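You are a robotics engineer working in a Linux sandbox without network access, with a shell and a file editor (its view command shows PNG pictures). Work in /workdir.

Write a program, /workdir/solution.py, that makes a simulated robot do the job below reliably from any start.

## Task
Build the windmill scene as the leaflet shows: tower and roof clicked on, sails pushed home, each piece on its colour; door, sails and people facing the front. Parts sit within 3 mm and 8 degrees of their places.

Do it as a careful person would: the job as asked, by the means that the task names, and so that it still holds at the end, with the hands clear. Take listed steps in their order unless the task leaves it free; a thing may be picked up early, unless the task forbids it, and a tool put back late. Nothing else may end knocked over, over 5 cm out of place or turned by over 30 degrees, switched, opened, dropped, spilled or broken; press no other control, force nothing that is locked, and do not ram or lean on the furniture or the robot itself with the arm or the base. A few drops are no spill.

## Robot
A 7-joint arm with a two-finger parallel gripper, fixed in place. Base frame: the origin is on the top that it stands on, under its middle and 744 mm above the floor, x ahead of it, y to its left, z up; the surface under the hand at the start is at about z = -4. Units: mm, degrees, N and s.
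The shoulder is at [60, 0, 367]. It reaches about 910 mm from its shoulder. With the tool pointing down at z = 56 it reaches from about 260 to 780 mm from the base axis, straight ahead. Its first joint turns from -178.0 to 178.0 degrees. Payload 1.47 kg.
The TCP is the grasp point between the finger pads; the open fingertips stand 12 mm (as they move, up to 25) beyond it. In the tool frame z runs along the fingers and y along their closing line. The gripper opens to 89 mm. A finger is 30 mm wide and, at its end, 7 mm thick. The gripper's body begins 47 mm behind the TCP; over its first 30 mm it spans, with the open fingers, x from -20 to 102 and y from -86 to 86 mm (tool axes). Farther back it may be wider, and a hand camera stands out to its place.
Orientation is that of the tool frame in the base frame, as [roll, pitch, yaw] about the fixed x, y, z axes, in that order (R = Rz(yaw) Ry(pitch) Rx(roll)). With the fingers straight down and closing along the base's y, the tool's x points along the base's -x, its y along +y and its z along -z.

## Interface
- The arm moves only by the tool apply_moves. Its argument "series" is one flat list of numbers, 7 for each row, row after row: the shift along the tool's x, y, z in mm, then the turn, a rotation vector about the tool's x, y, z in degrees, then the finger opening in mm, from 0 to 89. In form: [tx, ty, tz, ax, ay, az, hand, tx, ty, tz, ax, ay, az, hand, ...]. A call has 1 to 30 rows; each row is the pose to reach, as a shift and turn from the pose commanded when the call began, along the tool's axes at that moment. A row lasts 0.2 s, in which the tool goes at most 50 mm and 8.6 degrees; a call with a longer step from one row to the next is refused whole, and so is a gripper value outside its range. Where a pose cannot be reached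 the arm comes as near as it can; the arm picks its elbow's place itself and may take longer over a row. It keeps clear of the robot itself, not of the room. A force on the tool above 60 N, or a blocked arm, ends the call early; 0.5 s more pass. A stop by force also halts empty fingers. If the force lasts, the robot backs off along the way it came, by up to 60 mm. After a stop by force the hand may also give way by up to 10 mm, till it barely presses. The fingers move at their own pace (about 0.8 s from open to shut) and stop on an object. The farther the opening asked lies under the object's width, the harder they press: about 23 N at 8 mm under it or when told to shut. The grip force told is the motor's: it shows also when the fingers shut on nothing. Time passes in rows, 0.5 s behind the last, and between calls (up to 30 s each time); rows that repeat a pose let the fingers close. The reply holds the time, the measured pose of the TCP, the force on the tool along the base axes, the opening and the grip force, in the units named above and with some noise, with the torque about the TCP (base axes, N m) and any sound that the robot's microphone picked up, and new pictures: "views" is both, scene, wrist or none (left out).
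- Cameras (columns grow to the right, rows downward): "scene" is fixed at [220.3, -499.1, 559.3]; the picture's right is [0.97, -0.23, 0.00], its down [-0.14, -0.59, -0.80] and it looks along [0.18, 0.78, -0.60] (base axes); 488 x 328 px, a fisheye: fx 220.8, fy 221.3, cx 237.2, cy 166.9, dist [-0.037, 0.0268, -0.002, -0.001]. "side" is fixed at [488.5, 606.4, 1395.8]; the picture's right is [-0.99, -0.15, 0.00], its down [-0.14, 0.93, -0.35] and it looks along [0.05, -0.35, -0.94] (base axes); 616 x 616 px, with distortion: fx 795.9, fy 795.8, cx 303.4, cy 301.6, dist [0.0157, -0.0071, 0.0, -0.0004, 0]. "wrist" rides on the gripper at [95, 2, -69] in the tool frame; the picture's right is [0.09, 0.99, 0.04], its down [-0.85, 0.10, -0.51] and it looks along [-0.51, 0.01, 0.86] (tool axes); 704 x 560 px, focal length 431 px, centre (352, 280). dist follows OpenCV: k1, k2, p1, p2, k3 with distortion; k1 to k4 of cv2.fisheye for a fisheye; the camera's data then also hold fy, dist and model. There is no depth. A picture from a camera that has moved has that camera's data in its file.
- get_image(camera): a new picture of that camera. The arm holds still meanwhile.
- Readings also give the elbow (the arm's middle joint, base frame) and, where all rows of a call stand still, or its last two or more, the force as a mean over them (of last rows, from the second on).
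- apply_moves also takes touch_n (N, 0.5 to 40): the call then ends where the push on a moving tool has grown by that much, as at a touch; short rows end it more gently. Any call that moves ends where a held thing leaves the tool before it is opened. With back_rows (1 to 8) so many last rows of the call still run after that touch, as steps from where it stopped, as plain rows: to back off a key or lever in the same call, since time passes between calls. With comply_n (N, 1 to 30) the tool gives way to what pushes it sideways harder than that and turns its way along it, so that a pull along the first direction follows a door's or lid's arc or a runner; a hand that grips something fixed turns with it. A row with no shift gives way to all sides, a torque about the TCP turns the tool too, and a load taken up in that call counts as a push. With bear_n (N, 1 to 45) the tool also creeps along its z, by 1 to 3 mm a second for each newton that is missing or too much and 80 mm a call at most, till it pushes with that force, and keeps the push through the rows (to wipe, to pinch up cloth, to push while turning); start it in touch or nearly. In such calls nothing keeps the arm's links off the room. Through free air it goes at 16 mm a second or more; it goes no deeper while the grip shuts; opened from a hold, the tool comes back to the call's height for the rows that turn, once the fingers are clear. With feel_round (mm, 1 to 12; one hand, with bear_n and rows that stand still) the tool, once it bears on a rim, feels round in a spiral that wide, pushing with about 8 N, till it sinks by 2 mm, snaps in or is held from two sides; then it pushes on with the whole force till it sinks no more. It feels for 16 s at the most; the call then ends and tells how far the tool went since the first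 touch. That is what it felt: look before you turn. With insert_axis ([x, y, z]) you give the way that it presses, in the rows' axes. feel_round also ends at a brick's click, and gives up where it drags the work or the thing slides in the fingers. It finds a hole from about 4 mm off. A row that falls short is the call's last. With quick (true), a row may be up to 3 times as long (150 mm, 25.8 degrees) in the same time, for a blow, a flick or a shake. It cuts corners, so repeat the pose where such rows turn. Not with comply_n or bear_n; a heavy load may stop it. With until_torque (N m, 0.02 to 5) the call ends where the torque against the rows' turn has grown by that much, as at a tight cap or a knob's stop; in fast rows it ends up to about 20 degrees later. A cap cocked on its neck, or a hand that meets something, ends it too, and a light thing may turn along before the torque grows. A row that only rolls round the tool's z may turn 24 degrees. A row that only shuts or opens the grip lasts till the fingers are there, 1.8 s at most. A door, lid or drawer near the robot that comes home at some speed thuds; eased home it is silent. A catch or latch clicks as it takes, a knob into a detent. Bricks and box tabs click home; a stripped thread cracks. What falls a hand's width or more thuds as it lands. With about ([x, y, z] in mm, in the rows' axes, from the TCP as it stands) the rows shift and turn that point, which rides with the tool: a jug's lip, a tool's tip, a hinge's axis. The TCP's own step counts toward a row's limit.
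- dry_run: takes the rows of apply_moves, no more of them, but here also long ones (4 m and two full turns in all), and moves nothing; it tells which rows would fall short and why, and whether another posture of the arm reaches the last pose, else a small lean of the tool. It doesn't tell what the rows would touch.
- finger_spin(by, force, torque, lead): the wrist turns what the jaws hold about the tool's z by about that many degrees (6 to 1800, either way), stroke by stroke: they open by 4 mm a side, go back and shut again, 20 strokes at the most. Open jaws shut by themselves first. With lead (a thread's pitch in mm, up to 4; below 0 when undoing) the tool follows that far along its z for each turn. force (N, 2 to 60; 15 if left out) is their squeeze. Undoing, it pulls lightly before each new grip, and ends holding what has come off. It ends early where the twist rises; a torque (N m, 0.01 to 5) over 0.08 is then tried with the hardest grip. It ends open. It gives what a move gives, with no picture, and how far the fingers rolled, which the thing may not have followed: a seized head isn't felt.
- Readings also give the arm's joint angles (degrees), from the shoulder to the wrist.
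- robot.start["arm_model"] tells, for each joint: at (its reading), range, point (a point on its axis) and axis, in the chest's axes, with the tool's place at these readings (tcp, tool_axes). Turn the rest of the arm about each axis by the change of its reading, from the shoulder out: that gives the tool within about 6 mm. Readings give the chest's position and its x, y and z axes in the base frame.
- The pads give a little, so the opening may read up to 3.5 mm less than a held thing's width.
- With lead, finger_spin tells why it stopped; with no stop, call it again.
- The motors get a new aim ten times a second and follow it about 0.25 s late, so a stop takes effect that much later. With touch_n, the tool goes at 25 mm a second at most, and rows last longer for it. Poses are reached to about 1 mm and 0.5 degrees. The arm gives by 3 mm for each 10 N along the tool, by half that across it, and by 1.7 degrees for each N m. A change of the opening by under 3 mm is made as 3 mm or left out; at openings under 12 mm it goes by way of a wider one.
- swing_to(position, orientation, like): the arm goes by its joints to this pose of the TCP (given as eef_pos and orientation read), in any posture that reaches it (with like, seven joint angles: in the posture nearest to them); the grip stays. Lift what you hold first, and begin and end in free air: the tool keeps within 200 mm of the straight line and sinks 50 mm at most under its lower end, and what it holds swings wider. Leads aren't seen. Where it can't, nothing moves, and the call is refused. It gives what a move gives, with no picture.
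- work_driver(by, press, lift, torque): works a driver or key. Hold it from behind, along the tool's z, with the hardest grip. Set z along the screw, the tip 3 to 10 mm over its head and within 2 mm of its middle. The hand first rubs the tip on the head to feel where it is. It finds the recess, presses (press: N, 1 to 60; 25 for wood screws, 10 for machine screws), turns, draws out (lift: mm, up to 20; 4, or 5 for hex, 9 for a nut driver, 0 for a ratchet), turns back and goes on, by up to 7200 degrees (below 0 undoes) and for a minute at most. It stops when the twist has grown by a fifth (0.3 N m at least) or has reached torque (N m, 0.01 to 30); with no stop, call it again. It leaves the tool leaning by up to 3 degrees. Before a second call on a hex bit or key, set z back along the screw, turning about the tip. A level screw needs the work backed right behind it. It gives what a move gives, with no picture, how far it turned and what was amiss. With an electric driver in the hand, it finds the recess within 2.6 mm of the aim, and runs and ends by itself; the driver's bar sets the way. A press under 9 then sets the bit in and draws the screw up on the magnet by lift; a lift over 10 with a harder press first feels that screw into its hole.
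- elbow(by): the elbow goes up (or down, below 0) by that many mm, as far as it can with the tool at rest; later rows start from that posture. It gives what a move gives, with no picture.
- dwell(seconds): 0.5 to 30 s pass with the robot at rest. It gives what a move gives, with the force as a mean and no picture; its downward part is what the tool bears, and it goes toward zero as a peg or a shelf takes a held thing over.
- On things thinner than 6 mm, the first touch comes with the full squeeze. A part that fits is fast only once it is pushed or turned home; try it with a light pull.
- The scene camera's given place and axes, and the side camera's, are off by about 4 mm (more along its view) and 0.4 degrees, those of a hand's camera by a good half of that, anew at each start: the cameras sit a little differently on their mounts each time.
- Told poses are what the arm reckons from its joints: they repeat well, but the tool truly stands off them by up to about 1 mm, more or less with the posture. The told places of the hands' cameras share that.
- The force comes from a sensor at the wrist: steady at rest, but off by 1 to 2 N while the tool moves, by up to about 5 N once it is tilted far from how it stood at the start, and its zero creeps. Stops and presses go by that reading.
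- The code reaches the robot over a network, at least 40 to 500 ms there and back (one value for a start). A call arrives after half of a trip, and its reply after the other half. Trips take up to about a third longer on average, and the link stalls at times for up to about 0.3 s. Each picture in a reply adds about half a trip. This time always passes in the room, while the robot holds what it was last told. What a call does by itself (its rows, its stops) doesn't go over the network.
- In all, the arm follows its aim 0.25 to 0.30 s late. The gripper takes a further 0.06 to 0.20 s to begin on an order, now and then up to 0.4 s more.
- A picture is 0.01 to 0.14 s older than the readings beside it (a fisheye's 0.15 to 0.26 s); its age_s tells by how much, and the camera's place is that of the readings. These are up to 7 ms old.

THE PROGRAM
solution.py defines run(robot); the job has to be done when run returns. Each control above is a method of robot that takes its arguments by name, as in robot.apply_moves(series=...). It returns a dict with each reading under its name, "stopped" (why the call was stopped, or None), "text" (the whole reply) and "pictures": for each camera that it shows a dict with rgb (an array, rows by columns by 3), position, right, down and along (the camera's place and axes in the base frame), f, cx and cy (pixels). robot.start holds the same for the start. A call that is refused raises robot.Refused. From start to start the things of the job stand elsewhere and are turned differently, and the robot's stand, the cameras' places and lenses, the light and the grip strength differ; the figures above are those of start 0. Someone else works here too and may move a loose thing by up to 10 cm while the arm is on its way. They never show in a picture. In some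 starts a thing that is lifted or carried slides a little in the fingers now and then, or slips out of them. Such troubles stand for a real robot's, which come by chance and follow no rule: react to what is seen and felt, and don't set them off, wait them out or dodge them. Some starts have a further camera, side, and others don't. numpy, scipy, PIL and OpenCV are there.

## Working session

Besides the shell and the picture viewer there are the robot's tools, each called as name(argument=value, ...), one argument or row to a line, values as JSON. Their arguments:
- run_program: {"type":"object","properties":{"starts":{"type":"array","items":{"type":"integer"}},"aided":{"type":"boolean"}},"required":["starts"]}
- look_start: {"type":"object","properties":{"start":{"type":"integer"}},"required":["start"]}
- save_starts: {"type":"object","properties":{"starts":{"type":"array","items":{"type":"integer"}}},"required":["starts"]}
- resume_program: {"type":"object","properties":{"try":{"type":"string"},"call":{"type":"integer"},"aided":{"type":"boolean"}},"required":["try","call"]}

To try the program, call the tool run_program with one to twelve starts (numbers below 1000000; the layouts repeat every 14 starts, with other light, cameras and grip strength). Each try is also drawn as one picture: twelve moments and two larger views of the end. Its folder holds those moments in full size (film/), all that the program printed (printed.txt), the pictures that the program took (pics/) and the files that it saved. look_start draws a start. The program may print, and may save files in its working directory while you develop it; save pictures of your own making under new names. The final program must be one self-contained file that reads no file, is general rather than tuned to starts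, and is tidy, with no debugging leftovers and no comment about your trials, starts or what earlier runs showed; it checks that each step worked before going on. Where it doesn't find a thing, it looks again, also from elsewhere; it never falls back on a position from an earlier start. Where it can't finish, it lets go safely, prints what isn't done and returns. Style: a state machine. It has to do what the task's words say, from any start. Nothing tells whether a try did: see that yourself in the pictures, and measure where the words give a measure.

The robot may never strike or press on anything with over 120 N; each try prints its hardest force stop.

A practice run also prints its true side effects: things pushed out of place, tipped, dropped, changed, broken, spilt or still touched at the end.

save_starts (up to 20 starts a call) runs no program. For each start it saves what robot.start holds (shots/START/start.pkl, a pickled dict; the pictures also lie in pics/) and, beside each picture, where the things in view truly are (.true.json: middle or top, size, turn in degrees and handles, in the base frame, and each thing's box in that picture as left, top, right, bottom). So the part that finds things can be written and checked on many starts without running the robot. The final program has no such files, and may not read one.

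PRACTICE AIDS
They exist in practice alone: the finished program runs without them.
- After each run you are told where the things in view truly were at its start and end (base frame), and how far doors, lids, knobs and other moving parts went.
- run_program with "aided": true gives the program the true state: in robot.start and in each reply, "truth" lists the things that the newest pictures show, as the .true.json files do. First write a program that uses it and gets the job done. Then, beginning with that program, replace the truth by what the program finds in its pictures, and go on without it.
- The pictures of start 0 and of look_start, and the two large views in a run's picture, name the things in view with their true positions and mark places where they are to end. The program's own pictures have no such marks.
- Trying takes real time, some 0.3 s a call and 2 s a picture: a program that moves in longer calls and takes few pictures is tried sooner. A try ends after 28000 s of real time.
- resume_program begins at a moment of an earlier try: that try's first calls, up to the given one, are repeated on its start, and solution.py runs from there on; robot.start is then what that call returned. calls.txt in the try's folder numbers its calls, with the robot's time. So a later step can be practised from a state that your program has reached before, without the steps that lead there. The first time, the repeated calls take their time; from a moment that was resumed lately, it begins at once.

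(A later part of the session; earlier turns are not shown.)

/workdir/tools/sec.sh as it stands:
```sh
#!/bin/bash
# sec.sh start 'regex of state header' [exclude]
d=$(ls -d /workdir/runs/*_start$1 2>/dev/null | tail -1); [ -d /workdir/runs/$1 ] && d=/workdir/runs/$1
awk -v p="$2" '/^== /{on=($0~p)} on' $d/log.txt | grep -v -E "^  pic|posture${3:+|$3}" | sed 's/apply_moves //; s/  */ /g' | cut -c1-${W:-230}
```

```bash
cd /workdir && W=200 bash tools/sec.sh 107 '(PICK|RECOVER|SEARCH) roof' | head -14; for s in 102 103 109; do grep -B3 -A3 "SETBACK pick: the part slipped" runs/025_start$s/log.txt | grep -v pic | sed 's/  */ /g' | cut -c1-220; done; for s in 103 107; do W=170 bash tools/sec.sh $s '(PICK|SEAT) well' ' off|refit' | head -20; done
```

```text
== PICK roof call 145 t 213 cpu 20
 grip cost 1.0 pitch -0 aside -0 h 11 spin 120 [ 33.7 46.8 0. 83.2 0. 50. -52.7]
 confirm_place roof 1 q 0.70 [-0. -0.3 0. ] [-0. 0. -0.] ERR [1.1 0.6 0.8] yaw 0.5 tilt 0.0/0
 151 [ 0. 0. 76.5 0. -0. 0. 72.6] at [590.4, 353.8, 31.9] F [-0.19, 0.18, -0.1] w 72.8 
 gripped 60.0 of 60.6
 154 [ 0.3 -0. -63. -0. 0. -0. 0. ] at [590.1, 354.2, 122.5] F [-0.2, 0.1, -0.2] w 41.5 stopped in row 3: the held thing left the tool; the commanded pose is now the measured one 
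SETBACK pick: the part slipped from the fingers
== RECOVER roof call 154 t 227 cpu 21
 LOST roof recover
== SEARCH roof call 156 t 230 cpu 21
 search roof 12 True [0.64, 0.64, 0.64, 0.63] [762. 651.1 18.9] ERR [ 3.9 4.2 -3.7] yaw 173.4 tilt 85.1/83
== PICK roof call 193 t 277 cpu 25
 grip none
SETBACK pick: there is no room to grip the roof
 358 apply_moves [10.6 -0. 75.8 -0. -0. -0. 40.7] at [318.7, -188.5, 65.8] F [0.23, 1.12, -0.35] w 40.9 
 gripped 25.2 of 28.7
 361 apply_moves [ -9.3 -0.1 -62.3 0. -0. -0. 0. ] at [319.4, -188.4, 156.0] F [0.6, 0.8, -0.5] w 0.0 stopped in row 3: the held thing left the tool; the commanded pose is now the measured one 
== RECOVER shepherd call 361 t 483 cpu 45
 LOST shepherd recover
== SEARCH shepherd call 363 t 485 cpu 45
 296 apply_moves [38.3 0. 66.3 -0. -0. -0. 36.8] at [276.7, 54.2, 55.7] F [-1.05, -0.36, 0.61] w 36.3 
 gripped 24.4 of 24.8
 299 apply_moves [-31.7 -0.2 -54.5 -0. -0. 0. 0. ] at [276.5, 54.0, 144.9] F [-0.6, -0.3, 0.2] w 0.0 stopped in row 3: the held thing left the tool; the commanded pose is now the measured one 
== RECOVER left cypress call 299 t 402 cpu 34
 LOST left cypress recover
== SEARCH left cypress call 301 t 404 cpu 34
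 616 apply_moves [38.2 0. 66.3 -0. -0. -0. 39.8] at [182.2, 102.3, 64.7] F [0.22, 0.67, 0.19] w 39.6 
 gripped 24.0 of 27.8
 618 apply_moves [-13.5 -0. -23.4 -0. -0. -0. 0. ] at [181.9, 102.2, 91.3] F [0.2, 0.7, 0.1] w 0.0 stopped in row 6: the held thing left the tool; the commanded pose is now the measured one 
== RECOVER miller call 618 t 782 cpu 66
 LOST miller recover
== SEARCH miller call 621 t 784 cpu 66
== PICK well call 514 t 656 cpu 50
 grip cost 2.4 pitch 17 aside 4 h 9 spin 0 [ 3.5 -15.1 -8.2 170.9 -11.9 40.8 -9.5]
 confirm_place well 1 q 0.76 [ 0.4 0.5 -0. ] [ 0. -0. -0.] ERR [-0. 1. 0.3] yaw 0.0 tilt 0.0/0
 520 [22.4 0. 73.2 -0. -0. -0. 36.8] at [249.2, -26.1, 33.7] F [-0.18, -0.62, 0.16] w 36.3 
 gripped 24.8 of 24.8
== SEAT well call 523 t 666 cpu 52
 measure_load well 1 q 0.52 [-0. 0.3 1. ] [0. 0.3 0.1] ERR [0. 0.8 0.3] yaw 0.0 tilt 0.3/0
 527 [21.4 0.9 68.3 -0. 0.3 -0.1 0. ] at [434.6, 335.8, 68.4] F [-0.17, -0.37, -0.32] w 24.8 
 measure_load well 1 q 0.44 [-0. 0. -0.] [-0. 0. -0.] ERR [0.1 0.8 0.6] yaw 0.0 tilt 0.2/0
 529 [ 2.6 0.1 9.2 -0. 0. -0. 0. ] at [434.7, 336.4, 58.7] F [-0.31, -0.51, -0.69] w 24.4 
 530 [ 4.6 -0. 15.1 -0. -0. 0. 0. ] at [434.8, 336.8, 53.1] F [-0.4, -1.0, 0.3] w 24.4 stopped in row 8: touc 
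 531 [ 2.9 -0. 9.7 -0. -0. 0. 0. ] at [435.0, 337.1, 53.1] F [-0.4, -0.6, 0.3] w 24.4 stopped in row 3: touc 
 532 [0 0 0 0 0 0 0] at [438.4, 334.0, 52.9] F [-0.6, -0.31, 2.65] w 24.4 FEEL 
 measure_load well 1 q 0.26 [0.4 0.2 0. ] [ 0. -1.9 -0. ] ERR [0.2 0.7 5.5] yaw 0.0 tilt 2.1/0
 measure_load well 1 q 0.38 [-2.4 0. -1. ] [-0.2 12. -1.5] ERR [-2.2 -1.6 1.6] yaw 0.0 tilt 18.1/0
 534 [-2. -0. -6.5 -0. 0. 0. 0. ] at [438.4, 333.1, 58.9] F [-0.7, -0.4, -0.6] w 24.4 
 535 [ 6.3 -3.8 -10.3 0.2 -18.1 -1. 0. ] at [442.1, 341.9, 66.8] F [-0.79, -0.38, 0.04] w 24.4 
 measure_load well 1 q 0.29 [-0. 0.1 -1.5] [ 0. 7.2 -0. ] ERR [-1.4 -0.9 1.3] yaw 0.0 tilt 7.1/18
 measure_load well 1 q 0.25 [ 0.7 -0. 1.8] [ 0. -1.4 0.3] ERR [-2.8 -2.5 7.5] yaw 0.0 tilt 25.5/18
 537 [ 6.8 3. 7.2 -0.5 -0. -0.7 0. ] at [445.2, 341.3, 57.2] F [-0.54, -0.21, -0.09] w 24.4 
== PICK well call 392 t 537 cpu 55
 grip cost 2.6 pitch 17 aside 4 h 9 spin 15 [ 20.8 -14.1 12.5 170.7 17.4 39.6 13.1]
 confirm_place well 1 q 0.74 [-0. 0.1 -0. ] [-0. -0. 0.] ERR [ 0.3 -0.1 -0. ] yaw 0.0 tilt 0.0/0
 398 [22.4 0. 73.2 0. -0. -0. 39. ] at [213.4, 119.2, 32.0] F [0.01, -0.02, -0.62] w 38.8 
 gripped 26.8 of 27.0
== SEAT well call 401 t 548 cpu 56
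 measure_load well 1 q 0.29 [ 0. -0.2 -0.7] [-0. -0.1 -0. ] ERR [1.5 0.2 3.6] yaw 0.0 tilt 0.0/0
 measure_load well 1 q 0.44 [-0.4 -0.3 -0.7] [ -0.2 -12.6 -1.5] ERR [ 3.4 -4.7 -0.6] yaw 0.0 tilt 42.5/0
 405 [ 45. 2.7 67.6 4. -42.5 3.3 0. ] at [406.2, 80.9, 61.2] F [0.16, -0.33, -0.09] w 26.8 
 measure_load well 1 q 0.32 [-0. 0.4 0. ] [ 0. -0.2 0. ] ERR [ 1.2 -4.6 3.2] yaw 0.0 tilt 0.1/43
 measure_load well 1 q 0.25 [-3.7 0.2 -2.7] [0.4 3.8 1.8] ERR [ 2.3 -7.8 3.5] yaw 0.0 tilt 14.1/43
 407 [ 8.1 0.9 3.9 0.1 -0.2 0.1 0. ] at [407.7, 81.2, 52.4] F [0.05, -0.15, -0.36] w 26.8 
 408 [13.9 0.3 8.1 0. -0. 0. 0. ] at [407.5, 81.2, 47.7] F [0.0, -0.4, 0.8] w 26.8 stopped in row 7: touc 
 409 [ 9.8 0.2 5.7 0. -0. 0. 0. ] at [407.7, 81.0, 47.7] F [-0.3, -0.4, 0.8] w 26.8 stopped in row 2: touc 
 410 [0 0 0 0 0 0 0] at [409.6, 80.6, 47.6] F [-0.24, -0.42, 2.92] w 26.8 FEEL 
 measure_load well 1 q 0.06 [ 0.1 -1.2 -0. ] [-0. -0. -0.] ERR [ 3. -4.3 3.1] yaw 0.0 tilt 0.3/43
 measure_load well 1 q 0.14 [ 0.1 -0.3 -0.2] [0.1 0.3 0.7] ERR [ 2. -4.4 -12.1] yaw 0.0 tilt 17.8/43
 412 [-5.2 -0.1 -3. -0. 0. 0. 0. ] at [410.2, 81.3, 53.4] F [-0.3, 0.0, -0.3] w 26.8 
 413 [-6.1 -1.9 -5.3 0.3 0. 0.5 0. ] at [408.0, 82.2, 60.8] F [-0.13, -0.24, -0.17] w 26.8 
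 measure_load well 1 q 0.30 [-0. 0. -0.8] [ 0. -0.4 0.1] ERR [ 1.6 -4.6 3.1] yaw 0.0 tilt 0.2/43
```

```bash
cd /workdir && wc -l src/*.py && cat src/60_job.py
```

```text
   120 src/00_head.py
    50 src/05_paint.py
   168 src/10_shape.py
   164 src/15_kit.py
   208 src/20_view.py
   396 src/30_scene.py
   171 src/40_body.py
   227 src/45_arm.py
    79 src/50_eye.py
    47 src/55_grip.py
   425 src/60_job.py
  2055 total

# ---------------------------------------------------------------- the job

TRIES = 8                               # how often a part is gone for before it is given up
NEAR_ENOUGH, TRUE_ENOUGH = 2.6, 4.0     # how far a part just seated may be seen from its place, in mm and degrees
STILL_GOOD = 3.0, 6.0                   # the same, in the last look over the scene
RESTING, FAINT_TOUCH, LIGHT_TOUCH, FIRM_TOUCH, HARDEST_PRESS = 1.3, 1.5, 3, 6, 52      # forces in N
NUDGES = [(0, 0), (0, 0), (1.8, 0), (-1.8, 0), (0, 1.5), (0, -1.5), (3.6, 0), (-3.6, 0)]
SLIPS = lattice((-6, 6, 3), (0, 0, 1), (-15, 3, 3), (0, 0, 1), (-30, 30, 6), (0, 0, 1))


class State(Enum):
    MAP = auto()        # survey the table and measure the hill
    CHOOSE = auto()     # take up the next part in the leaflet's order
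    SEARCH = auto()     # find what is not where it was
    INSPECT = auto()    # look closely at how the part stands
    PICK = auto()
    PARK = auto()       # stand it on the table, to be gripped anew
    SEAT = auto()
    CHECK = auto()      # look closely at how it sits
    PRESS = auto()
    TRIM = auto()       # turn the seated sails true
    REVIEW = auto()     # look over the whole scene
    RECOVER = auto()
    FINISH = auto()
    DONE = auto()


class Builder:
    """The state machine.  Each state is the method of its name, and gives the next state."""

    def __init__(self, robot):
        self.arm, self.scene = Arm(robot), Scene(Camera(robot.start))
        self.eye = Eye(self.arm, self.scene)
        self.random = np.random.default_rng(0)
        self.part = self.way_out = self.parking = None
        self.visits, self.unfound = Counter(), set()

    def run(self):
        state = State.MAP
        while state is not State.DONE:
            self.visits[state] += 1
            try:
                state = getattr(self, state.name.lower())()
            except (Setback, self.arm.robot.Refused) as setback:
                print(f"{state.name.lower()}: {setback}")
                state = State.RECOVER if self.visits[State.RECOVER] < 40 else State.FINISH

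    def map(self):
        arm, scene, start = self.arm, self.scene, origin(pose_in(self.arm.robot.start))
        if self.visits[State.MAP] > 3:
            return State.FINISH
        outward = (origin(arm.pose) - arm.chain.shoulder) * [1, 1, 0]
        arm.move_by((400 - arm.pose[2, 3]) * Z - unit(outward) * max(0, norm(outward) - 380))
        views = self.eye.survey(13 * (self.visits[State.MAP] - 1))
        scene.camera.balance(views, start)
        scene.hill.set_loose(scene.find_hill(views))
        if scene.measure_hill(views, (16, 8, 4, 2)) < FOUND:
            scene.hill.pose = None
            raise Setback("the hill was not found")
        scene.map_table(views)
        scene.lay_out_parts()
        scene.search(scene.parts[0], views)
        scene.camera.learn_cast(views, scene.known())
        for part in scene.parts:
            scene.search(part, views)
        scene.map_clutter(views)
        close = []
        for outlook in (OVERHEAD, ACROSS, ACROSS, DETAIL, DETAIL):
            close += self.eye.look(scene.hill.middle, scene.hill, outlook, close)
        scene.measure_hill(close or views, (10, 5, 3, 2))
        scene.lay_out_parts()
        return State.CHOOSE

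    def choose(self):
        scene = self.scene
        if not scene.parts:
            return State.MAP
        wanted = [part for part in scene.parts if not part.done and part.tries < TRIES and scene.can_take(part)]
        if not wanted:
            return State.REVIEW
        self.part = wanted[0]
        self.part.tries += 1
        if self.part.lost or scene.lost() - self.unfound:
            return State.SEARCH
        return State.CHECK if self.part.seated else State.INSPECT

    def search(self):
        scene, hill = self.scene, self.scene.hill
        views = self.eye.survey(self.random.uniform(-15, 15))
        scene.search_hill(views)
        for part in scene.parts:
            if part.lost and not part.seated:
                scene.search(part, views)
            if part.lost:
                place, close = hill.middle if part.pose is None else part.middle, []
                for outlook in (OVERHEAD, OVERHEAD, ACROSS, ACROSS):
                    close += self.eye.look(place, part, outlook, close)
                if not (part.seated and scene.measure_seated(part, close)):
                    scene.search(part, close + views * part.seated)
        self.unfound = scene.lost()
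        scene.map_clutter(views)
        return State.CHOOSE

    def inspect(self):
        scene, part, views = self.scene, self.part, []
        place, standing = part.middle, tilt_of(part.pose) < 15
        side = bearing(rotate(part.pose, -Y if standing else Z)) if part.kind.marks else None
        for _ in range(2):
            views += self.look_at(part, views, None if views else side)
        if not scene.search(part, views) or norm(part.middle - place) > 25:
            part.lose()
            return State.CHOOSE
        if part.seated:
            return State.CHECK
        part.front_seen = not part.kind.marks or self.seek_front(part, views)
        return State.PICK

    def seek_front(self, part, views):
        """Adds views from round a standing part till one faces its front.  Tells whether that was seen."""
        side = None
        for _ in range(4 if tilt_of(part.pose) < 15 else 0):
            side = yaw_of(part.pose) - 90 if self.scene.find_front(part, views) else None
            sides = np.array([bearing(origin(view.pose) - part.middle) for view in views])
            if side is not None and abs(wrap(sides - side)).min() < 55:
                break
            views += self.look_at(part, views, side)
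        return side is not None

    def look_at(self, part, earlier, side):
        views = self.eye.look(part.middle, part, CLOSE, earlier, side)
        if part.lost:
            raise Setback(f"the {part.name} is no longer where it was")
        return views

    def pick(self):
        arm, scene, part, kind = self.arm, self.scene, self.part, self.part.kind
        lift = rotate(scene.goal(part), STANDOFF * Z) if part.seated else STANDOFF * Z
        grip, after = self.plan_pick(lift)
        arm.narrow_fingers(kind.width + PLAY)
        self.come_to(shift(lift) @ part.pose @ grip.pose, grip.joints)
        arm.set_fingers(kind.width + PLAY)
        self.confirm_place(self.eye.snap())
        arm.reach(shift(0.85 * lift) @ part.pose @ grip.pose)
        arm.reach(part.pose @ grip.pose, CAREFUL, FIRM_TOUCH)
        arm.set_fingers(0)
        if abs(arm.width + 1 - kind.width) > 7:
            arm.set_fingers(kind.width + PLAY)
            raise Setback(f"the fingers did not close on the {part.name}")
        held = inverse(arm.pose) @ part.pose
        arm.load = Load(shift(-carry(held, kind.middle)[1] * Y) @ held, kind.boxes, arm.width)
        part.set_loose(None)
        arm.move_by(0.3 * lift, CAREFUL)
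        self.withdraw()
        return after

    def plan_pick(self, lift):
        """A grip for the part, and whether it goes straight to its seat with it or is first stood on the table."""
        scene, part = self.scene, self.part
        direct = Grip(np.inf, None, None)
        if part.front_seen:
            direct = choose_grip(self.arm, scene, part, lift, scene.goal(part), part.kind.period, self.random)
        if direct.cost < (np.inf if part.tries > 1 else 12):
            return direct, State.SEAT
        self.parking = shift(scene.parking_place(part.middle))
        detour = choose_grip(self.arm, scene, part, lift, self.parking, ROUND, self.random)
        if min(direct.cost, detour.cost) == np.inf:
            raise Setback(f"there is no room to grip the {part.name}")
        return (direct, State.SEAT) if direct.cost < detour.cost + 4 else (detour, State.PARK)

    def confirm_place(self, view):
        """A last look before gripping."""
        part = self.part
        if not part.lost:
            pose, quality = sight(part.shape, self.scene.unhidden([view], part, part.middle), part.pose,
                                  shift(part.middle), [2, 2, FIXED, FIXED, FIXED, FIXED], (8, 4, 2))
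            if quality > CONFIRMED and norm(origin(pose) - origin(part.pose)) < 3.5:
                part.pose = pose
                return
        raise Setback(f"the {part.name} is no longer where it was")

    def come_to(self, standoff, joints):
        if not self.arm.travel(standoff, joints, self.scene.obstacles()):
            raise Setback("there is no clear way for the arm")
        self.way_out = standoff

    def bring_over(self, goals, axis, dislike=0):
        """Carries the held part to the standoff of the handiest of some goals, and gives that one."""
        arm, lift = self.arm, STANDOFF * axis
        tools = goals @ inverse(arm.load.pose)
        joints, cost = arm.appraise(tools, lift, self.scene.obstacles(), self.part.kind.width + PLAY)
        best = np.argmin(cost + leaning(tools) + dislike)
        if cost[best] == np.inf:
            raise Setback(f"the {self.part.name} can't be put down as it is held")
        self.come_to(shift(lift) @ tools[best], joints[best])
        return goals[best]

    def measure_load(self, view, spread):
        """Finds how the part sits in the fingers.  The spread goes across the pads, between them and along its axis."""
        kind, load = self.part.kind, self.arm.load
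        pose = view.tool @ load.pose
        pinch = pose @ shift(kind.middle) @ turn(Z, bearing(load.pose[1, :3]) + 90)
        found = sight(kind.shape, [view], pose, pinch, spread, (8, 4, 2))
        if found.quality < FOUND:
            slipped = twisted(pose, SLIPS, pinch)
            guess = slipped[resemblance(kind.shape, [view], slipped).argmax()]
            other = sight(kind.shape, [view], guess, pinch, [3, 1, 3, 1, 4, 4], (12, 8, 4, 2))
            if other.quality > 1.25 * max(found.quality, CONFIRMED):
                found = other
        if found.quality > CONFIRMED:
            self.arm.load = load._replace(pose=inverse(view.tool) @ found.pose)

    def park(self):
        arm, scene, kind = self.arm, self.scene, self.part.kind
        self.measure_load(self.eye.snap(), kind.slack)
        place, self.parking = self.parking, None
        if place is None:
            place = shift(scene.parking_place(origin(arm.pose) + self.random.normal(0, 100, 3)))
        hanging = turn(X, 180) @ arm.load.pose
        hanging = shift([*-carry(hanging, kind.middle)[:2], -carry(hanging, kind.hull)[:, 2].min()]) @ hanging
        standing = place @ turn(Z, yaw_of(scene.hill.pose) + SPINS)
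        dislike = np.r_[abs(wrap(SPINS)) / 90, np.full(len(SPINS), 50)]
        goal = self.bring_over(np.vstack([standing, standing @ hanging]), Z, dislike)
        if arm.slide(shift(40 * Z) @ goal @ inverse(arm.load.pose), CAREFUL, 2, LIGHT_TOUCH):
            arm.move_by(-55 * Z, CREEP, touch=LIGHT_TOUCH)
        self.let_go()
        return State.CHOOSE

    def let_go(self):
        arm, part = self.arm, self.part
        part.pose, arm.load = arm.pose @ arm.load.pose, None
        arm.set_fingers(part.kind.width + PLAY)
        self.withdraw()

    def withdraw(self):
        if self.way_out is not None:
            way_out, self.way_out = self.way_out, None
            if not self.arm.slide(way_out):
                self.arm.slide(way_out)

    def seat(self):
        arm, scene, part, kind = self.arm, self.scene, self.part, self.part.kind
        self.bring_over(part.alike(scene.goal(part)), self.axis())
        views, clicks = self.take_aim([]), arm.clicks
        for nudge in NUDGES:
            arm.reach(self.aim(kind.sunk + 14))
            self.take_aim(views)
            arm.reach(self.aim(kind.sunk + 4, nudge), CAREFUL)
            views, free_force = [], arm.force
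            if self.lower_in(free_force) if self.axis()[2] > 0.5 else self.push_in(free_force):
                break
            arm.move_by((kind.sunk + 6 - min(self.shortfall(), kind.sunk)) * self.axis(), CAREFUL)
        else:
            scene.hill.lose()
            raise Setback(f"the {part.name} does not go in")
        part.seated, part.clicked = True, arm.clicks > clicks
        arm.relax(self.axis(), free_force + RESTING * Z)
        self.let_go()
        return State.CHECK

    def lower_in(self, free_force):
        """Lowers the held part into its seat, feeling round if it meets the rim.  Tells whether it went in."""
        arm, sunk = self.arm, self.part.kind.sunk
        limit = min(sunk / 2 + 0.3, 6)
        for _ in range(2):
            if self.shortfall() > limit and (arm.force - free_force)[2] < FAINT_TOUCH:
                arm.move_by(-(self.shortfall() + 5) * Z, CREEP, touch=LIGHT_TOUCH)
        felt_in = self.shortfall() > limit and arm.feel_round(-Z, LIGHT_TOUCH)
        if felt_in or self.shortfall() <= limit:
            return True
        arm.load = arm.load._replace(pose=arm.load.pose @ shift(np.clip(sunk - self.shortfall(), -3, 3) * Z))
        self.measure_load(self.eye.snap(), [2, 1, FIXED, FIXED, 2, 2])
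        return False

    def push_in(self, free_force):
        """Pushes the held part level into its seat, so lightly that the hill stays put.  Tells whether it went home."""
        arm, stuck = self.arm, 0
        for _ in range(16):
            before = self.shortfall()
            free = arm.move_by(-min(before + 7, 16) * self.axis(), CREEP / 2, touch=FAINT_TOUCH)
            stuck = stuck + 1 if before - self.shortfall() < 2.8 else 0
            if self.shortfall() < -5 or stuck > (0 if self.shortfall() < 5 else 2):
                break
            if not free:
                arm.pause()
                aside = arm.give_way(self.axis(), free_force)
                arm.move_by(0.7 * aside / max(norm(aside), 0.06) + 1.5 * self.axis(), rest=1)
        return self.shortfall() < 5

    def axis(self):
        """The way out of the part's seat."""
        return rotate(self.scene.goal(self.part), Z)

    def aim(self, clearance, nudge=(0, 0)):
        """The tool's pose that holds the part so far short of its place, nudged across and between the pads."""
        load = self.arm.load
        between = unit(load.pose[1, :3] * [1, 1, 0])
        offset = clearance * Z + nudge[0] * np.cross(between, Z) + nudge[1] * between
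        return self.scene.goal(self.part, self.arm.pose @ load.pose) @ shift(offset) @ inverse(load.pose)

    def shortfall(self):
        """How far the held part still has to go into its seat."""
        return (origin(self.arm.pose) - origin(self.aim(0))) @ self.axis()

    def take_aim(self, earlier):
        """Measures the held part and its seat in a new picture.  Gives the views of the seat."""
        view = self.eye.snap()
        self.measure_load(view, self.part.kind.slack)
        views = earlier + [view.behind([(self.part.kind.shape, view.tool @ self.arm.load.pose)])]
        self.confirm_host(self.part.host, views)
        return views

    def confirm_host(self, host, views):
        if not self.scene.refit(host, views):
            self.scene.hill.lose()
            raise Setback("the hill is no longer where it was")

    def check(self):
        part, views = self.part, []
        front = yaw_of(self.scene.hill.pose) - 90
        for _ in range(2):
            views += self.look_at(part, views, None if part.kind.period == ROUND else front)
        self.confirm_host(part.host, views)
        if not self.scene.measure_seated(part, views):
            part.lose()
            raise Setback(f"the {part.name} is not in its place")
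        if part.kind.marks and not part.clicked:
            self.seek_front(part, views)
        if not self.scene.sits_well(part, NEAR_ENOUGH, TRUE_ENOUGH) and not part.clicked and part.tries < TRIES:
            part.tries, part.front_seen = part.tries + 1, True
            return State.TRIM if part.kind.spins and self.scene.sits_well(part, NEAR_ENOUGH, 90) else State.PICK
        if part.kind.press and not part.clicked:
            return State.PRESS
        part.done = True
        return State.CHOOSE

    def press(self):
        arm, part = self.arm, self.part
        height, opening = part.kind.press
        pitches = np.array([pitch for pitch in PITCHES if abs(pitch) <= 30])
        tools = np.vstack([upright(part.pose) @ pinches(height, p, 13 * np.sign(p), opening) for p in pitches])
        joints, cost = arm.appraise(tools, 50 * Z, self.scene.obstacles(part), opening)
        best = np.argmin(cost + abs(pitches).repeat(len(SPINS)) / 2 + abs(joints - arm.joints).max(1) / 150)
        if cost[best] == np.inf:
            raise Setback(f"there is no room to press the {part.name}")
        arm.narrow_fingers(opening)
        self.come_to(shift(50 * Z) @ tools[best], joints[best])
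        arm.set_fingers(opening)
        self.confirm_host(part, [self.eye.snap()])
        arm.reach(shift(12 * Z) @ tools[best])
        part.clicked = self.bear_down()
        self.withdraw()
        if not part.clicked:
            raise Setback(f"the {part.name} did not click")
        return State.CHECK

    def bear_down(self):
        """Presses ever harder, and keeps the push straight as the arm bends.  Tells whether a click was heard."""
        arm, free_force, clicks, drift = self.arm, self.arm.force, self.arm.clicks, 0
        arm.move_by(-24 * Z, CREEP, touch=LIGHT_TOUCH)
        for _ in range(24):
            if arm.clicks > clicks or (arm.force - free_force)[2] > HARDEST_PRESS:
                break
            aside = arm.give_way(Z, free_force)
            drift = np.clip(drift + aside / 3, -0.8, 0.8)
            arm.move_by(drift + aside - 2 * Z, rest=1)
        return arm.clicks > clicks

    def trim(self):
        arm, scene, part = self.arm, self.scene, self.part
        true = part.pose @ turn(Z, -yaw_of(inverse(scene.goal(part, part.pose)) @ part.pose))
        rim, rim_now = (carry(pose, part.shape.edges.middle) for pose in (true, part.pose))
        corner = rim[np.where(rim_now[:, 2] > rim[:, 2], rim[:, 2], -np.inf).argmax()]
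        ends, askew = shift(corner) @ pinches(0, 0, 0, 0), part.pose @ inverse(true)
        joints, cost = arm.appraise(askew @ ends, rotate(askew, 50 * Z), scene.obstacles(part), 0)
        best = np.argmin(cost + abs(joints - arm.joints).max(1) / 150)
        if cost[best] == np.inf:
            return State.PICK
        arm.narrow_fingers(0)
        self.come_to(askew @ shift(50 * Z) @ ends[best], joints[best])
        self.confirm_host(part.host, [self.eye.snap()])
        arm.reach(askew @ shift(8 * Z) @ ends[best])
        arm.slide(ends[best], CREEP, 2, FIRM_TOUCH)
        self.withdraw()
        part.pose = true
        return State.CHECK

    def review(self):
        scene, views = self.scene, []
        front = yaw_of(scene.hill.pose) - 90
        for outlook, side in ((ACROSS, front - 40), (ACROSS, front + 40), (OVERHEAD, front), (ACROSS, front + 180)):
            views += self.eye.look(scene.hill.middle + 50 * Z, scene.hill, outlook, views, side)
        self.confirm_host(scene.hill, views)
        for part in scene.parts:
            part.done = part.done and scene.measure_seated(part, views) and scene.sits_well(part, *STILL_GOOD)
        again = any(not part.done and part.tries < TRIES for part in scene.parts) and self.visits[State.REVIEW] < 3
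        return State.CHOOSE if again else State.FINISH

    def recover(self):
        arm = self.arm
        if arm.load and not arm.holds():
            arm.load, self.part.pose = None, shift([*origin(arm.pose)[:2], self.scene.ground(origin(arm.pose))])
            self.part.lose()
            arm.set_fingers(self.part.kind.width + PLAY)
        self.withdraw()
        return State.PARK if arm.load else State.CHOOSE

    def finish(self):
        arm = self.arm
        try:
            if arm.load:
                arm.move_by((self.scene.table - arm.pose[2, 3]) * Z, CAREFUL, touch=LIGHT_TOUCH)
                self.way_out = shift(STANDOFF * Z) @ arm.pose
                self.let_go()
            joints = np.array([arm.joints[0], -30, 0, 110, 0, 70, 0])
            arm.travel(arm.chain.poses(joints[None])[0], joints, self.scene.obstacles())
        except Setback as setback:
            print(f"finish: {setback}")
        undone = [part.name for part in self.scene.parts or [self.scene.hill] if not part.done]
        print(f"Not done: {', '.join(undone)}." if undone else "The scene is built.")
        return State.DONE


def run(robot):
    Builder(robot).run()
```

```bash
cd /workdir && cat src/45_arm.py src/55_grip.py
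```

```text
# ---------------------------------------------------------------- moving

BRISK, CAREFUL, CREEP = 120, 25, 6      # speeds in mm a second
ROW_TIME = 0.2
SIDE_GIVE = 0.2                         # mm that the arm gives for each newton across the tool
ROUTE_GAP, LOWEST_CRUISE = 22, 125
CRUISE_HEIGHTS = np.array([145, 250, 350])
DRAWN_IN = [(-20, 132), (-3, 106), (2, 118)]     # second and fourth joint of postures with the hand high and near
LEVERS = [14, 14, 9, 11, 5, 5, 2]       # mm that a degree of each joint can move the hand

Load = namedtuple("Load", "pose boxes width")       # a held part, in the tool's frame


class Setback(Exception):
    """A step did not work out; the robot has to look again."""


def crowding(gaps, least):
    """What it costs to come so near to things: nothing when far off, and no end under the least gap."""
    return np.where(gaps < least, np.inf, 2.5 * least ** 1.5 * (1 / np.maximum(gaps, least) - 1 / FAR))


def leaning(tools):
    """What it costs to hold the hand other than straight down."""
    return ((180 - tilt_of(tools)) / 40) ** 2


class Arm:
    """Moves the robot, and keeps its latest readings."""

    def __init__(self, robot):
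        self.robot, self.chain = robot, Chain(robot.start)
        self.opening, self.load, self.clicks = WIDE_OPEN, None, 0
        self.read(robot.start)
        self.aim = self.pose

    def read(self, reading):
        self.pose, self.joints = pose_in(reading), np.array(reading["joint angles"], float)
        self.width, self.stopped = reading["grip_width"], reading["stopped"]
        self.force = np.array(reading.get("mean force", reading["contact_force"]), float)
        self.clicks += "snap" in str(reading.get("heard"))
        if self.load and (self.width < max(self.load.width - 8, 2) or "left the tool" in str(self.stopped)):
            self.aim = self.pose
            raise Setback("the part slipped from the fingers")

    def holds(self):
        """Whether the load is still between the fingers after a moment's rest."""
        self.load = self.load._replace(width=self.robot.dwell(seconds=1)["grip_width"])
        return self.load.width > 4

    def slide(self, goal, speed=BRISK, rest=0, touch=None):
        """Moves the tool straight to a pose.  Tells whether it got there without being stopped."""
        start, way = self.aim, inverse(self.aim) @ goal
        whole = np.r_[origin(way), turn_of(way)]
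        count = int(np.ceil(max(min(norm(whole[:3]) / speed / ROW_TIME, 30 - rest), norm(whole[3:]) / 8, 1)))
        rows = [np.r_[whole * min(row / count, 1), self.opening] for row in range(1, count + rest + 1)]
        guard = {"touch_n": touch} if touch else {}
        self.read(self.robot.apply_moves(series=np.ravel(rows).tolist(), **guard))
        if self.stopped and "row's line" in self.stopped:
            got = origin(inverse(start) @ self.pose) @ whole[:3] / max(whole[:3] @ whole[:3], 1e-9)
            self.aim = start @ shift(got * whole[:3]) @ turn(whole[3:], np.clip(got, 0, 1))
        else:
            self.aim = self.pose if self.stopped else goal
        return not self.stopped

    def move_by(self, offset, speed=BRISK, rest=0, touch=None):
        return self.slide(shift(offset) @ self.aim, speed, rest, touch)

    def reach(self, goal, speed=BRISK, touch=None):
        """Moves the tool straight to a pose through what should be free air."""
        if not self.slide(goal, speed, 2, touch):
            raise Setback(f"the way was not free: {self.stopped}")

    def feel_round(self, direction, force):
        """Rubs what is held round on a rim.  Tells whether it was felt to sink in, or to be in already."""
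        self.read(self.robot.apply_moves(series=[0, 0, 0, 0, 0, 0, self.opening] * 2, bear_n=force, feel_round=3,
                                         insert_axis=rotate(inverse(self.aim), direction).tolist()))
        self.aim = self.pose
        return "it sank" in str(self.stopped)

    def give_way(self, axis, force):
        """The shift that brings the force on the tool, across an axis, toward the given one."""
        push = self.force - force
        return SIDE_GIVE * (push - axis * (push @ axis))

    def pause(self):
        """Holds still for a steady reading of the force."""
        self.slide(self.aim, rest=2)

    def relax(self, axis, force):
        """Gives way a little across an axis, till the force on the tool is about the given one."""
        start = origin(self.aim)
        self.pause()
        for _ in range(10):
            step = self.give_way(axis, force)
            if norm(step) < 0.1 or norm(origin(self.aim) - start) > 1.6:
                break
            self.move_by(step, rest=2)

    def set_fingers(self, opening):
        if opening != self.opening:
            self.opening = opening
            self.slide(self.aim, rest=1)

    def narrow_fingers(self, opening):
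        """Brings empty fingers to this opening at the most."""
        before = self.opening
        self.set_fingers(min(before, opening))
        if self.width > opening + 3.5:
            self.set_fingers(before)
            raise Setback("something is between the fingers")

    def swing(self, joints, goal=None, splits=5):
        """Turns the joints straight to a posture.  A way that is too long to foresee, or is refused, is halved."""
        pose = self.chain.poses(joints[None])[0] if goal is None else goal
        if abs(joints - self.joints)[:6].max() < 60 and self.swing_to(pose, joints):
            return
        if splits:
            self.swing((self.joints + joints) / 2, None, splits - 1)
            self.swing(joints, goal, splits - 1)
        elif norm(origin(pose) - origin(self.aim)) < 60 and norm(turn_of(inverse(self.aim) @ pose)) < 30:
            self.reach(pose)
        else:
            raise Setback("the arm finds no way")

    def swing_to(self, pose, joints):
        """Tells whether the robot took the order."""
        angles = Rotation.from_matrix(pose[:3, :3]).as_euler("xyz", degrees=True)
        try:
            self.read(self.robot.swing_to(position=origin(pose).tolist(), orientation=angles.tolist(),
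                                          like=joints.tolist()))
        except self.robot.Refused:
            return False
        self.aim = self.pose if self.stopped else pose
        if self.stopped:
            raise Setback(self.stopped)
        return True

    def appraise(self, poses, lift, obstacles, opening, spare=0):
        """The postures from which to come straight to some poses from a lift away, and what each would cost.

        Where room to spare is asked for, nothing may stand between the fingers either.
        """
        way = shift(np.outer([0, 0.2, 0.5, 1] if lift.any() else [0], lift))[:, None] @ poses
        joints, cost = np.zeros((len(poses), 7)), np.zeros(len(poses))
        for boxes, least in ((finger_boxes(opening) + finger_boxes(0) * (spare > 0), 2), (HAND, 4)):
            gaps = obstacles.gaps(way.reshape(-1, 4, 4), boxes).reshape(len(way), -1)
            cost += crowding(gaps.min(0), max(least, spare))
        free = np.isfinite(cost)
        if free.any():
            low, low_strain = self.chain.solve(poses[free])
            joints[free], high_strain = self.chain.solve(way[-1, free], low, 6)
            gaps = np.minimum(self.chain.gaps(low, obstacles), self.chain.gaps(joints[free], obstacles))
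            cost[free] += np.maximum(low_strain, high_strain) + crowding(gaps, max(8, spare))
        return joints, cost

    def gaps(self, joints, obstacles):
        """How near the arm, the hand or its load come to anything in each posture."""
        poses = self.chain.poses(joints)
        return np.min([self.chain.gaps(joints, obstacles),
                       *(obstacles.gaps(poses @ frame, boxes) for frame, boxes in self.solids())], 0)

    def solids(self):
        return [(np.eye(4), HAND + finger_boxes(self.width))] + ([self.load[:2]] if self.load else [])

    def heights(self, poses):
        """How low the hand or its load reach in each pose."""
        return np.min([lowest(poses @ frame, boxes) for frame, boxes in self.solids()], 0)

    def waypoints(self, ends, table):
        """Postures that a route may pass: above each of its ends, and with the arm drawn in."""
        postures = []
        for end, pose in zip(ends, self.chain.poses(ends)):
            rises = table + CRUISE_HEIGHTS - self.heights(pose[None])
            inward = -unit((origin(pose) - self.chain.shoulder) * [1, 1, 0])
            goals = shift([max(rise, 10) * (Z + share * inward) for rise in rises for share in (0, 0.7, -0.5)]) @ pose
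            above, strain = self.chain.solve(goals, np.tile(end, (len(goals), 1)))
            postures += list(above[strain < 15])
        for (first, *_, last), (second, fourth) in product(np.linspace(*ends, 3), DRAWN_IN):
            postures.append([np.clip(first, -100, 75), second, 0, fourth, 0, 180 - fourth - second, last])
        return postures

    def route_to(self, joints, obstacles):
        """The postures on the shortest clear way to a posture, or None.  It passes low or close only at its ends."""
        ends = np.array([self.joints, joints])
        end_poses, end_gaps = self.chain.poses(ends), self.gaps(ends, obstacles)

        def clear(postures):
            poses = self.chain.poses(postures)
            away = origin(poses)[:, None] - origin(end_poses)
            floor = np.min(self.heights(end_poses) - 25 + norm(away[..., :2]), 1)
            least = np.min(np.minimum(0.6 * end_gaps, end_gaps - 1) + 0.08 * norm(away), 1)
            fine = self.heights(poses) > np.minimum(floor, obstacles.table + LOWEST_CRUISE)
            if fine.any():
                fine[fine] = self.gaps(postures[fine], obstacles) > np.minimum(least[fine], ROUTE_GAP)
            return fine

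        nodes = np.array(self.waypoints(ends, obstacles.table))
        nodes = np.vstack([ends, nodes[clear(nodes)]])
        lengths = norm((nodes[:, None] - nodes) * LEVERS)
        costs, tested = lengths + 100, set()
        while True:
            onward, legs = dijkstra(costs, indices=1, return_predecessors=True)[1], []
            if onward[0] < 0:
                return None
            while not legs or legs[-1][1] != 1:
                start = legs[-1][1] if legs else 0
                legs.append((start, onward[start]))
            for a, b in sorted(set(legs) - tested, key=lambda leg: -lengths[leg]):
                way = np.linspace(nodes[a], nodes[b], 3 + int(lengths[a, b] / 14))
                if not (clear(way[1::6]).all() and clear(way).all()):
                    costs[a, b] = costs[b, a] = np.inf
                    break
                tested.add((a, b))
            else:
                return [nodes[b] for _, b in legs]

    def travel(self, goal, joints, obstacles):
        """Takes the tool to a pose in the given posture.  Tells whether there was a clear way."""
        route = self.route_to(joints, obstacles)
        if route is None:
            return False
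        for posture in route[:-1]:
            self.swing(posture)
        self.swing(joints, goal)
        return True

# ---------------------------------------------------------------- gripping

STANDOFF = 90           # the length of the straight way to a part or its place, and back
PLAY = 12               # how much wider than a part the fingers open
PITCHES = (-75, -60, -45, -30, -17, -8, 0, 8, 17, 30, 45, 60, 75)

Grip = namedtuple("Grip", "cost pose joints")       # the tool's pose in the part's frame


def pinches(height, pitch, aside, opening):
    """Tool poses all round a part, whose axis crosses the fingertips' edge at a height, so far aside its middle."""
    return shift(height * Z) @ turn(Z, SPINS) @ turn(Y, pitch) @ turn(X, 180) @ shift([-aside, 0, -fingertip(opening)])


def grip_styles(kind):
    """The ways to hold a part, best first: each is a dislike, tool poses all round it, and what is amiss with each."""
    styles, askew = [], abs(wrap(SPINS, 180))
    for (rank, (height, leeway)), pitch in product(enumerate(kind.holds), PITCHES):
        amiss = np.where(askew > leeway, np.inf, 0.3 * askew / leeway * (len(kind.marks) > 0))
        deepest = 15 * np.sin(np.radians(pitch))
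        for aside in [deepest] + [edge for edge in (-9, 0, 9) if abs(edge - deepest) > 4.5]:
            dislike = 1.5 * rank + abs(aside - deepest) / 12 + ((pitch - 3) / 45) ** 2
            styles.append((dislike, pinches(height, pitch, aside, kind.width), amiss))
    return sorted(styles, key=lambda style: style[0])


def choose_grip(arm, scene, part, lift, goal, period, random):
    """The best grip that suits both where a part is and its goal, which may be turned by any number of periods."""
    kind, obstacles = part.kind, scene.obstacles(part)
    itself, best = Obstacles(kind.hull, -np.inf), Grip(np.inf, None, None)
    for dislike, poses, amiss in grip_styles(kind):
        if dislike + 0.5 > best.cost:
            break
        cost = dislike + amiss + crowding(itself.gaps(poses, HAND), 2)
        if part.tries > 2:
            cost += 2 * random.random(len(SPINS))
        cost[itself.gaps(poses, finger_boxes(kind.width + 6)) < 0.5] = np.inf
        if cost.min() < best.cost:
            putting = arm.appraise(goal @ poses, rotate(goal, STANDOFF * Z), obstacles, kind.width + PLAY)[1]
            putting += leaning(goal @ poses)
            cost += np.resize(putting.reshape(-1, period // SPIN_STEP).min(0), len(SPINS))
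        if cost.min() < best.cost:
            joints, taking = arm.appraise(part.pose @ poses, lift, obstacles, kind.width + PLAY)
            cost += taking + (rotate(part.pose @ poses, Y) @ unit(lift) / 0.15) ** 2
            best = min(best, Grip(cost.min(), poses[cost.argmin()], joints[cost.argmin()]), key=lambda grip: grip.cost)
    return best
```

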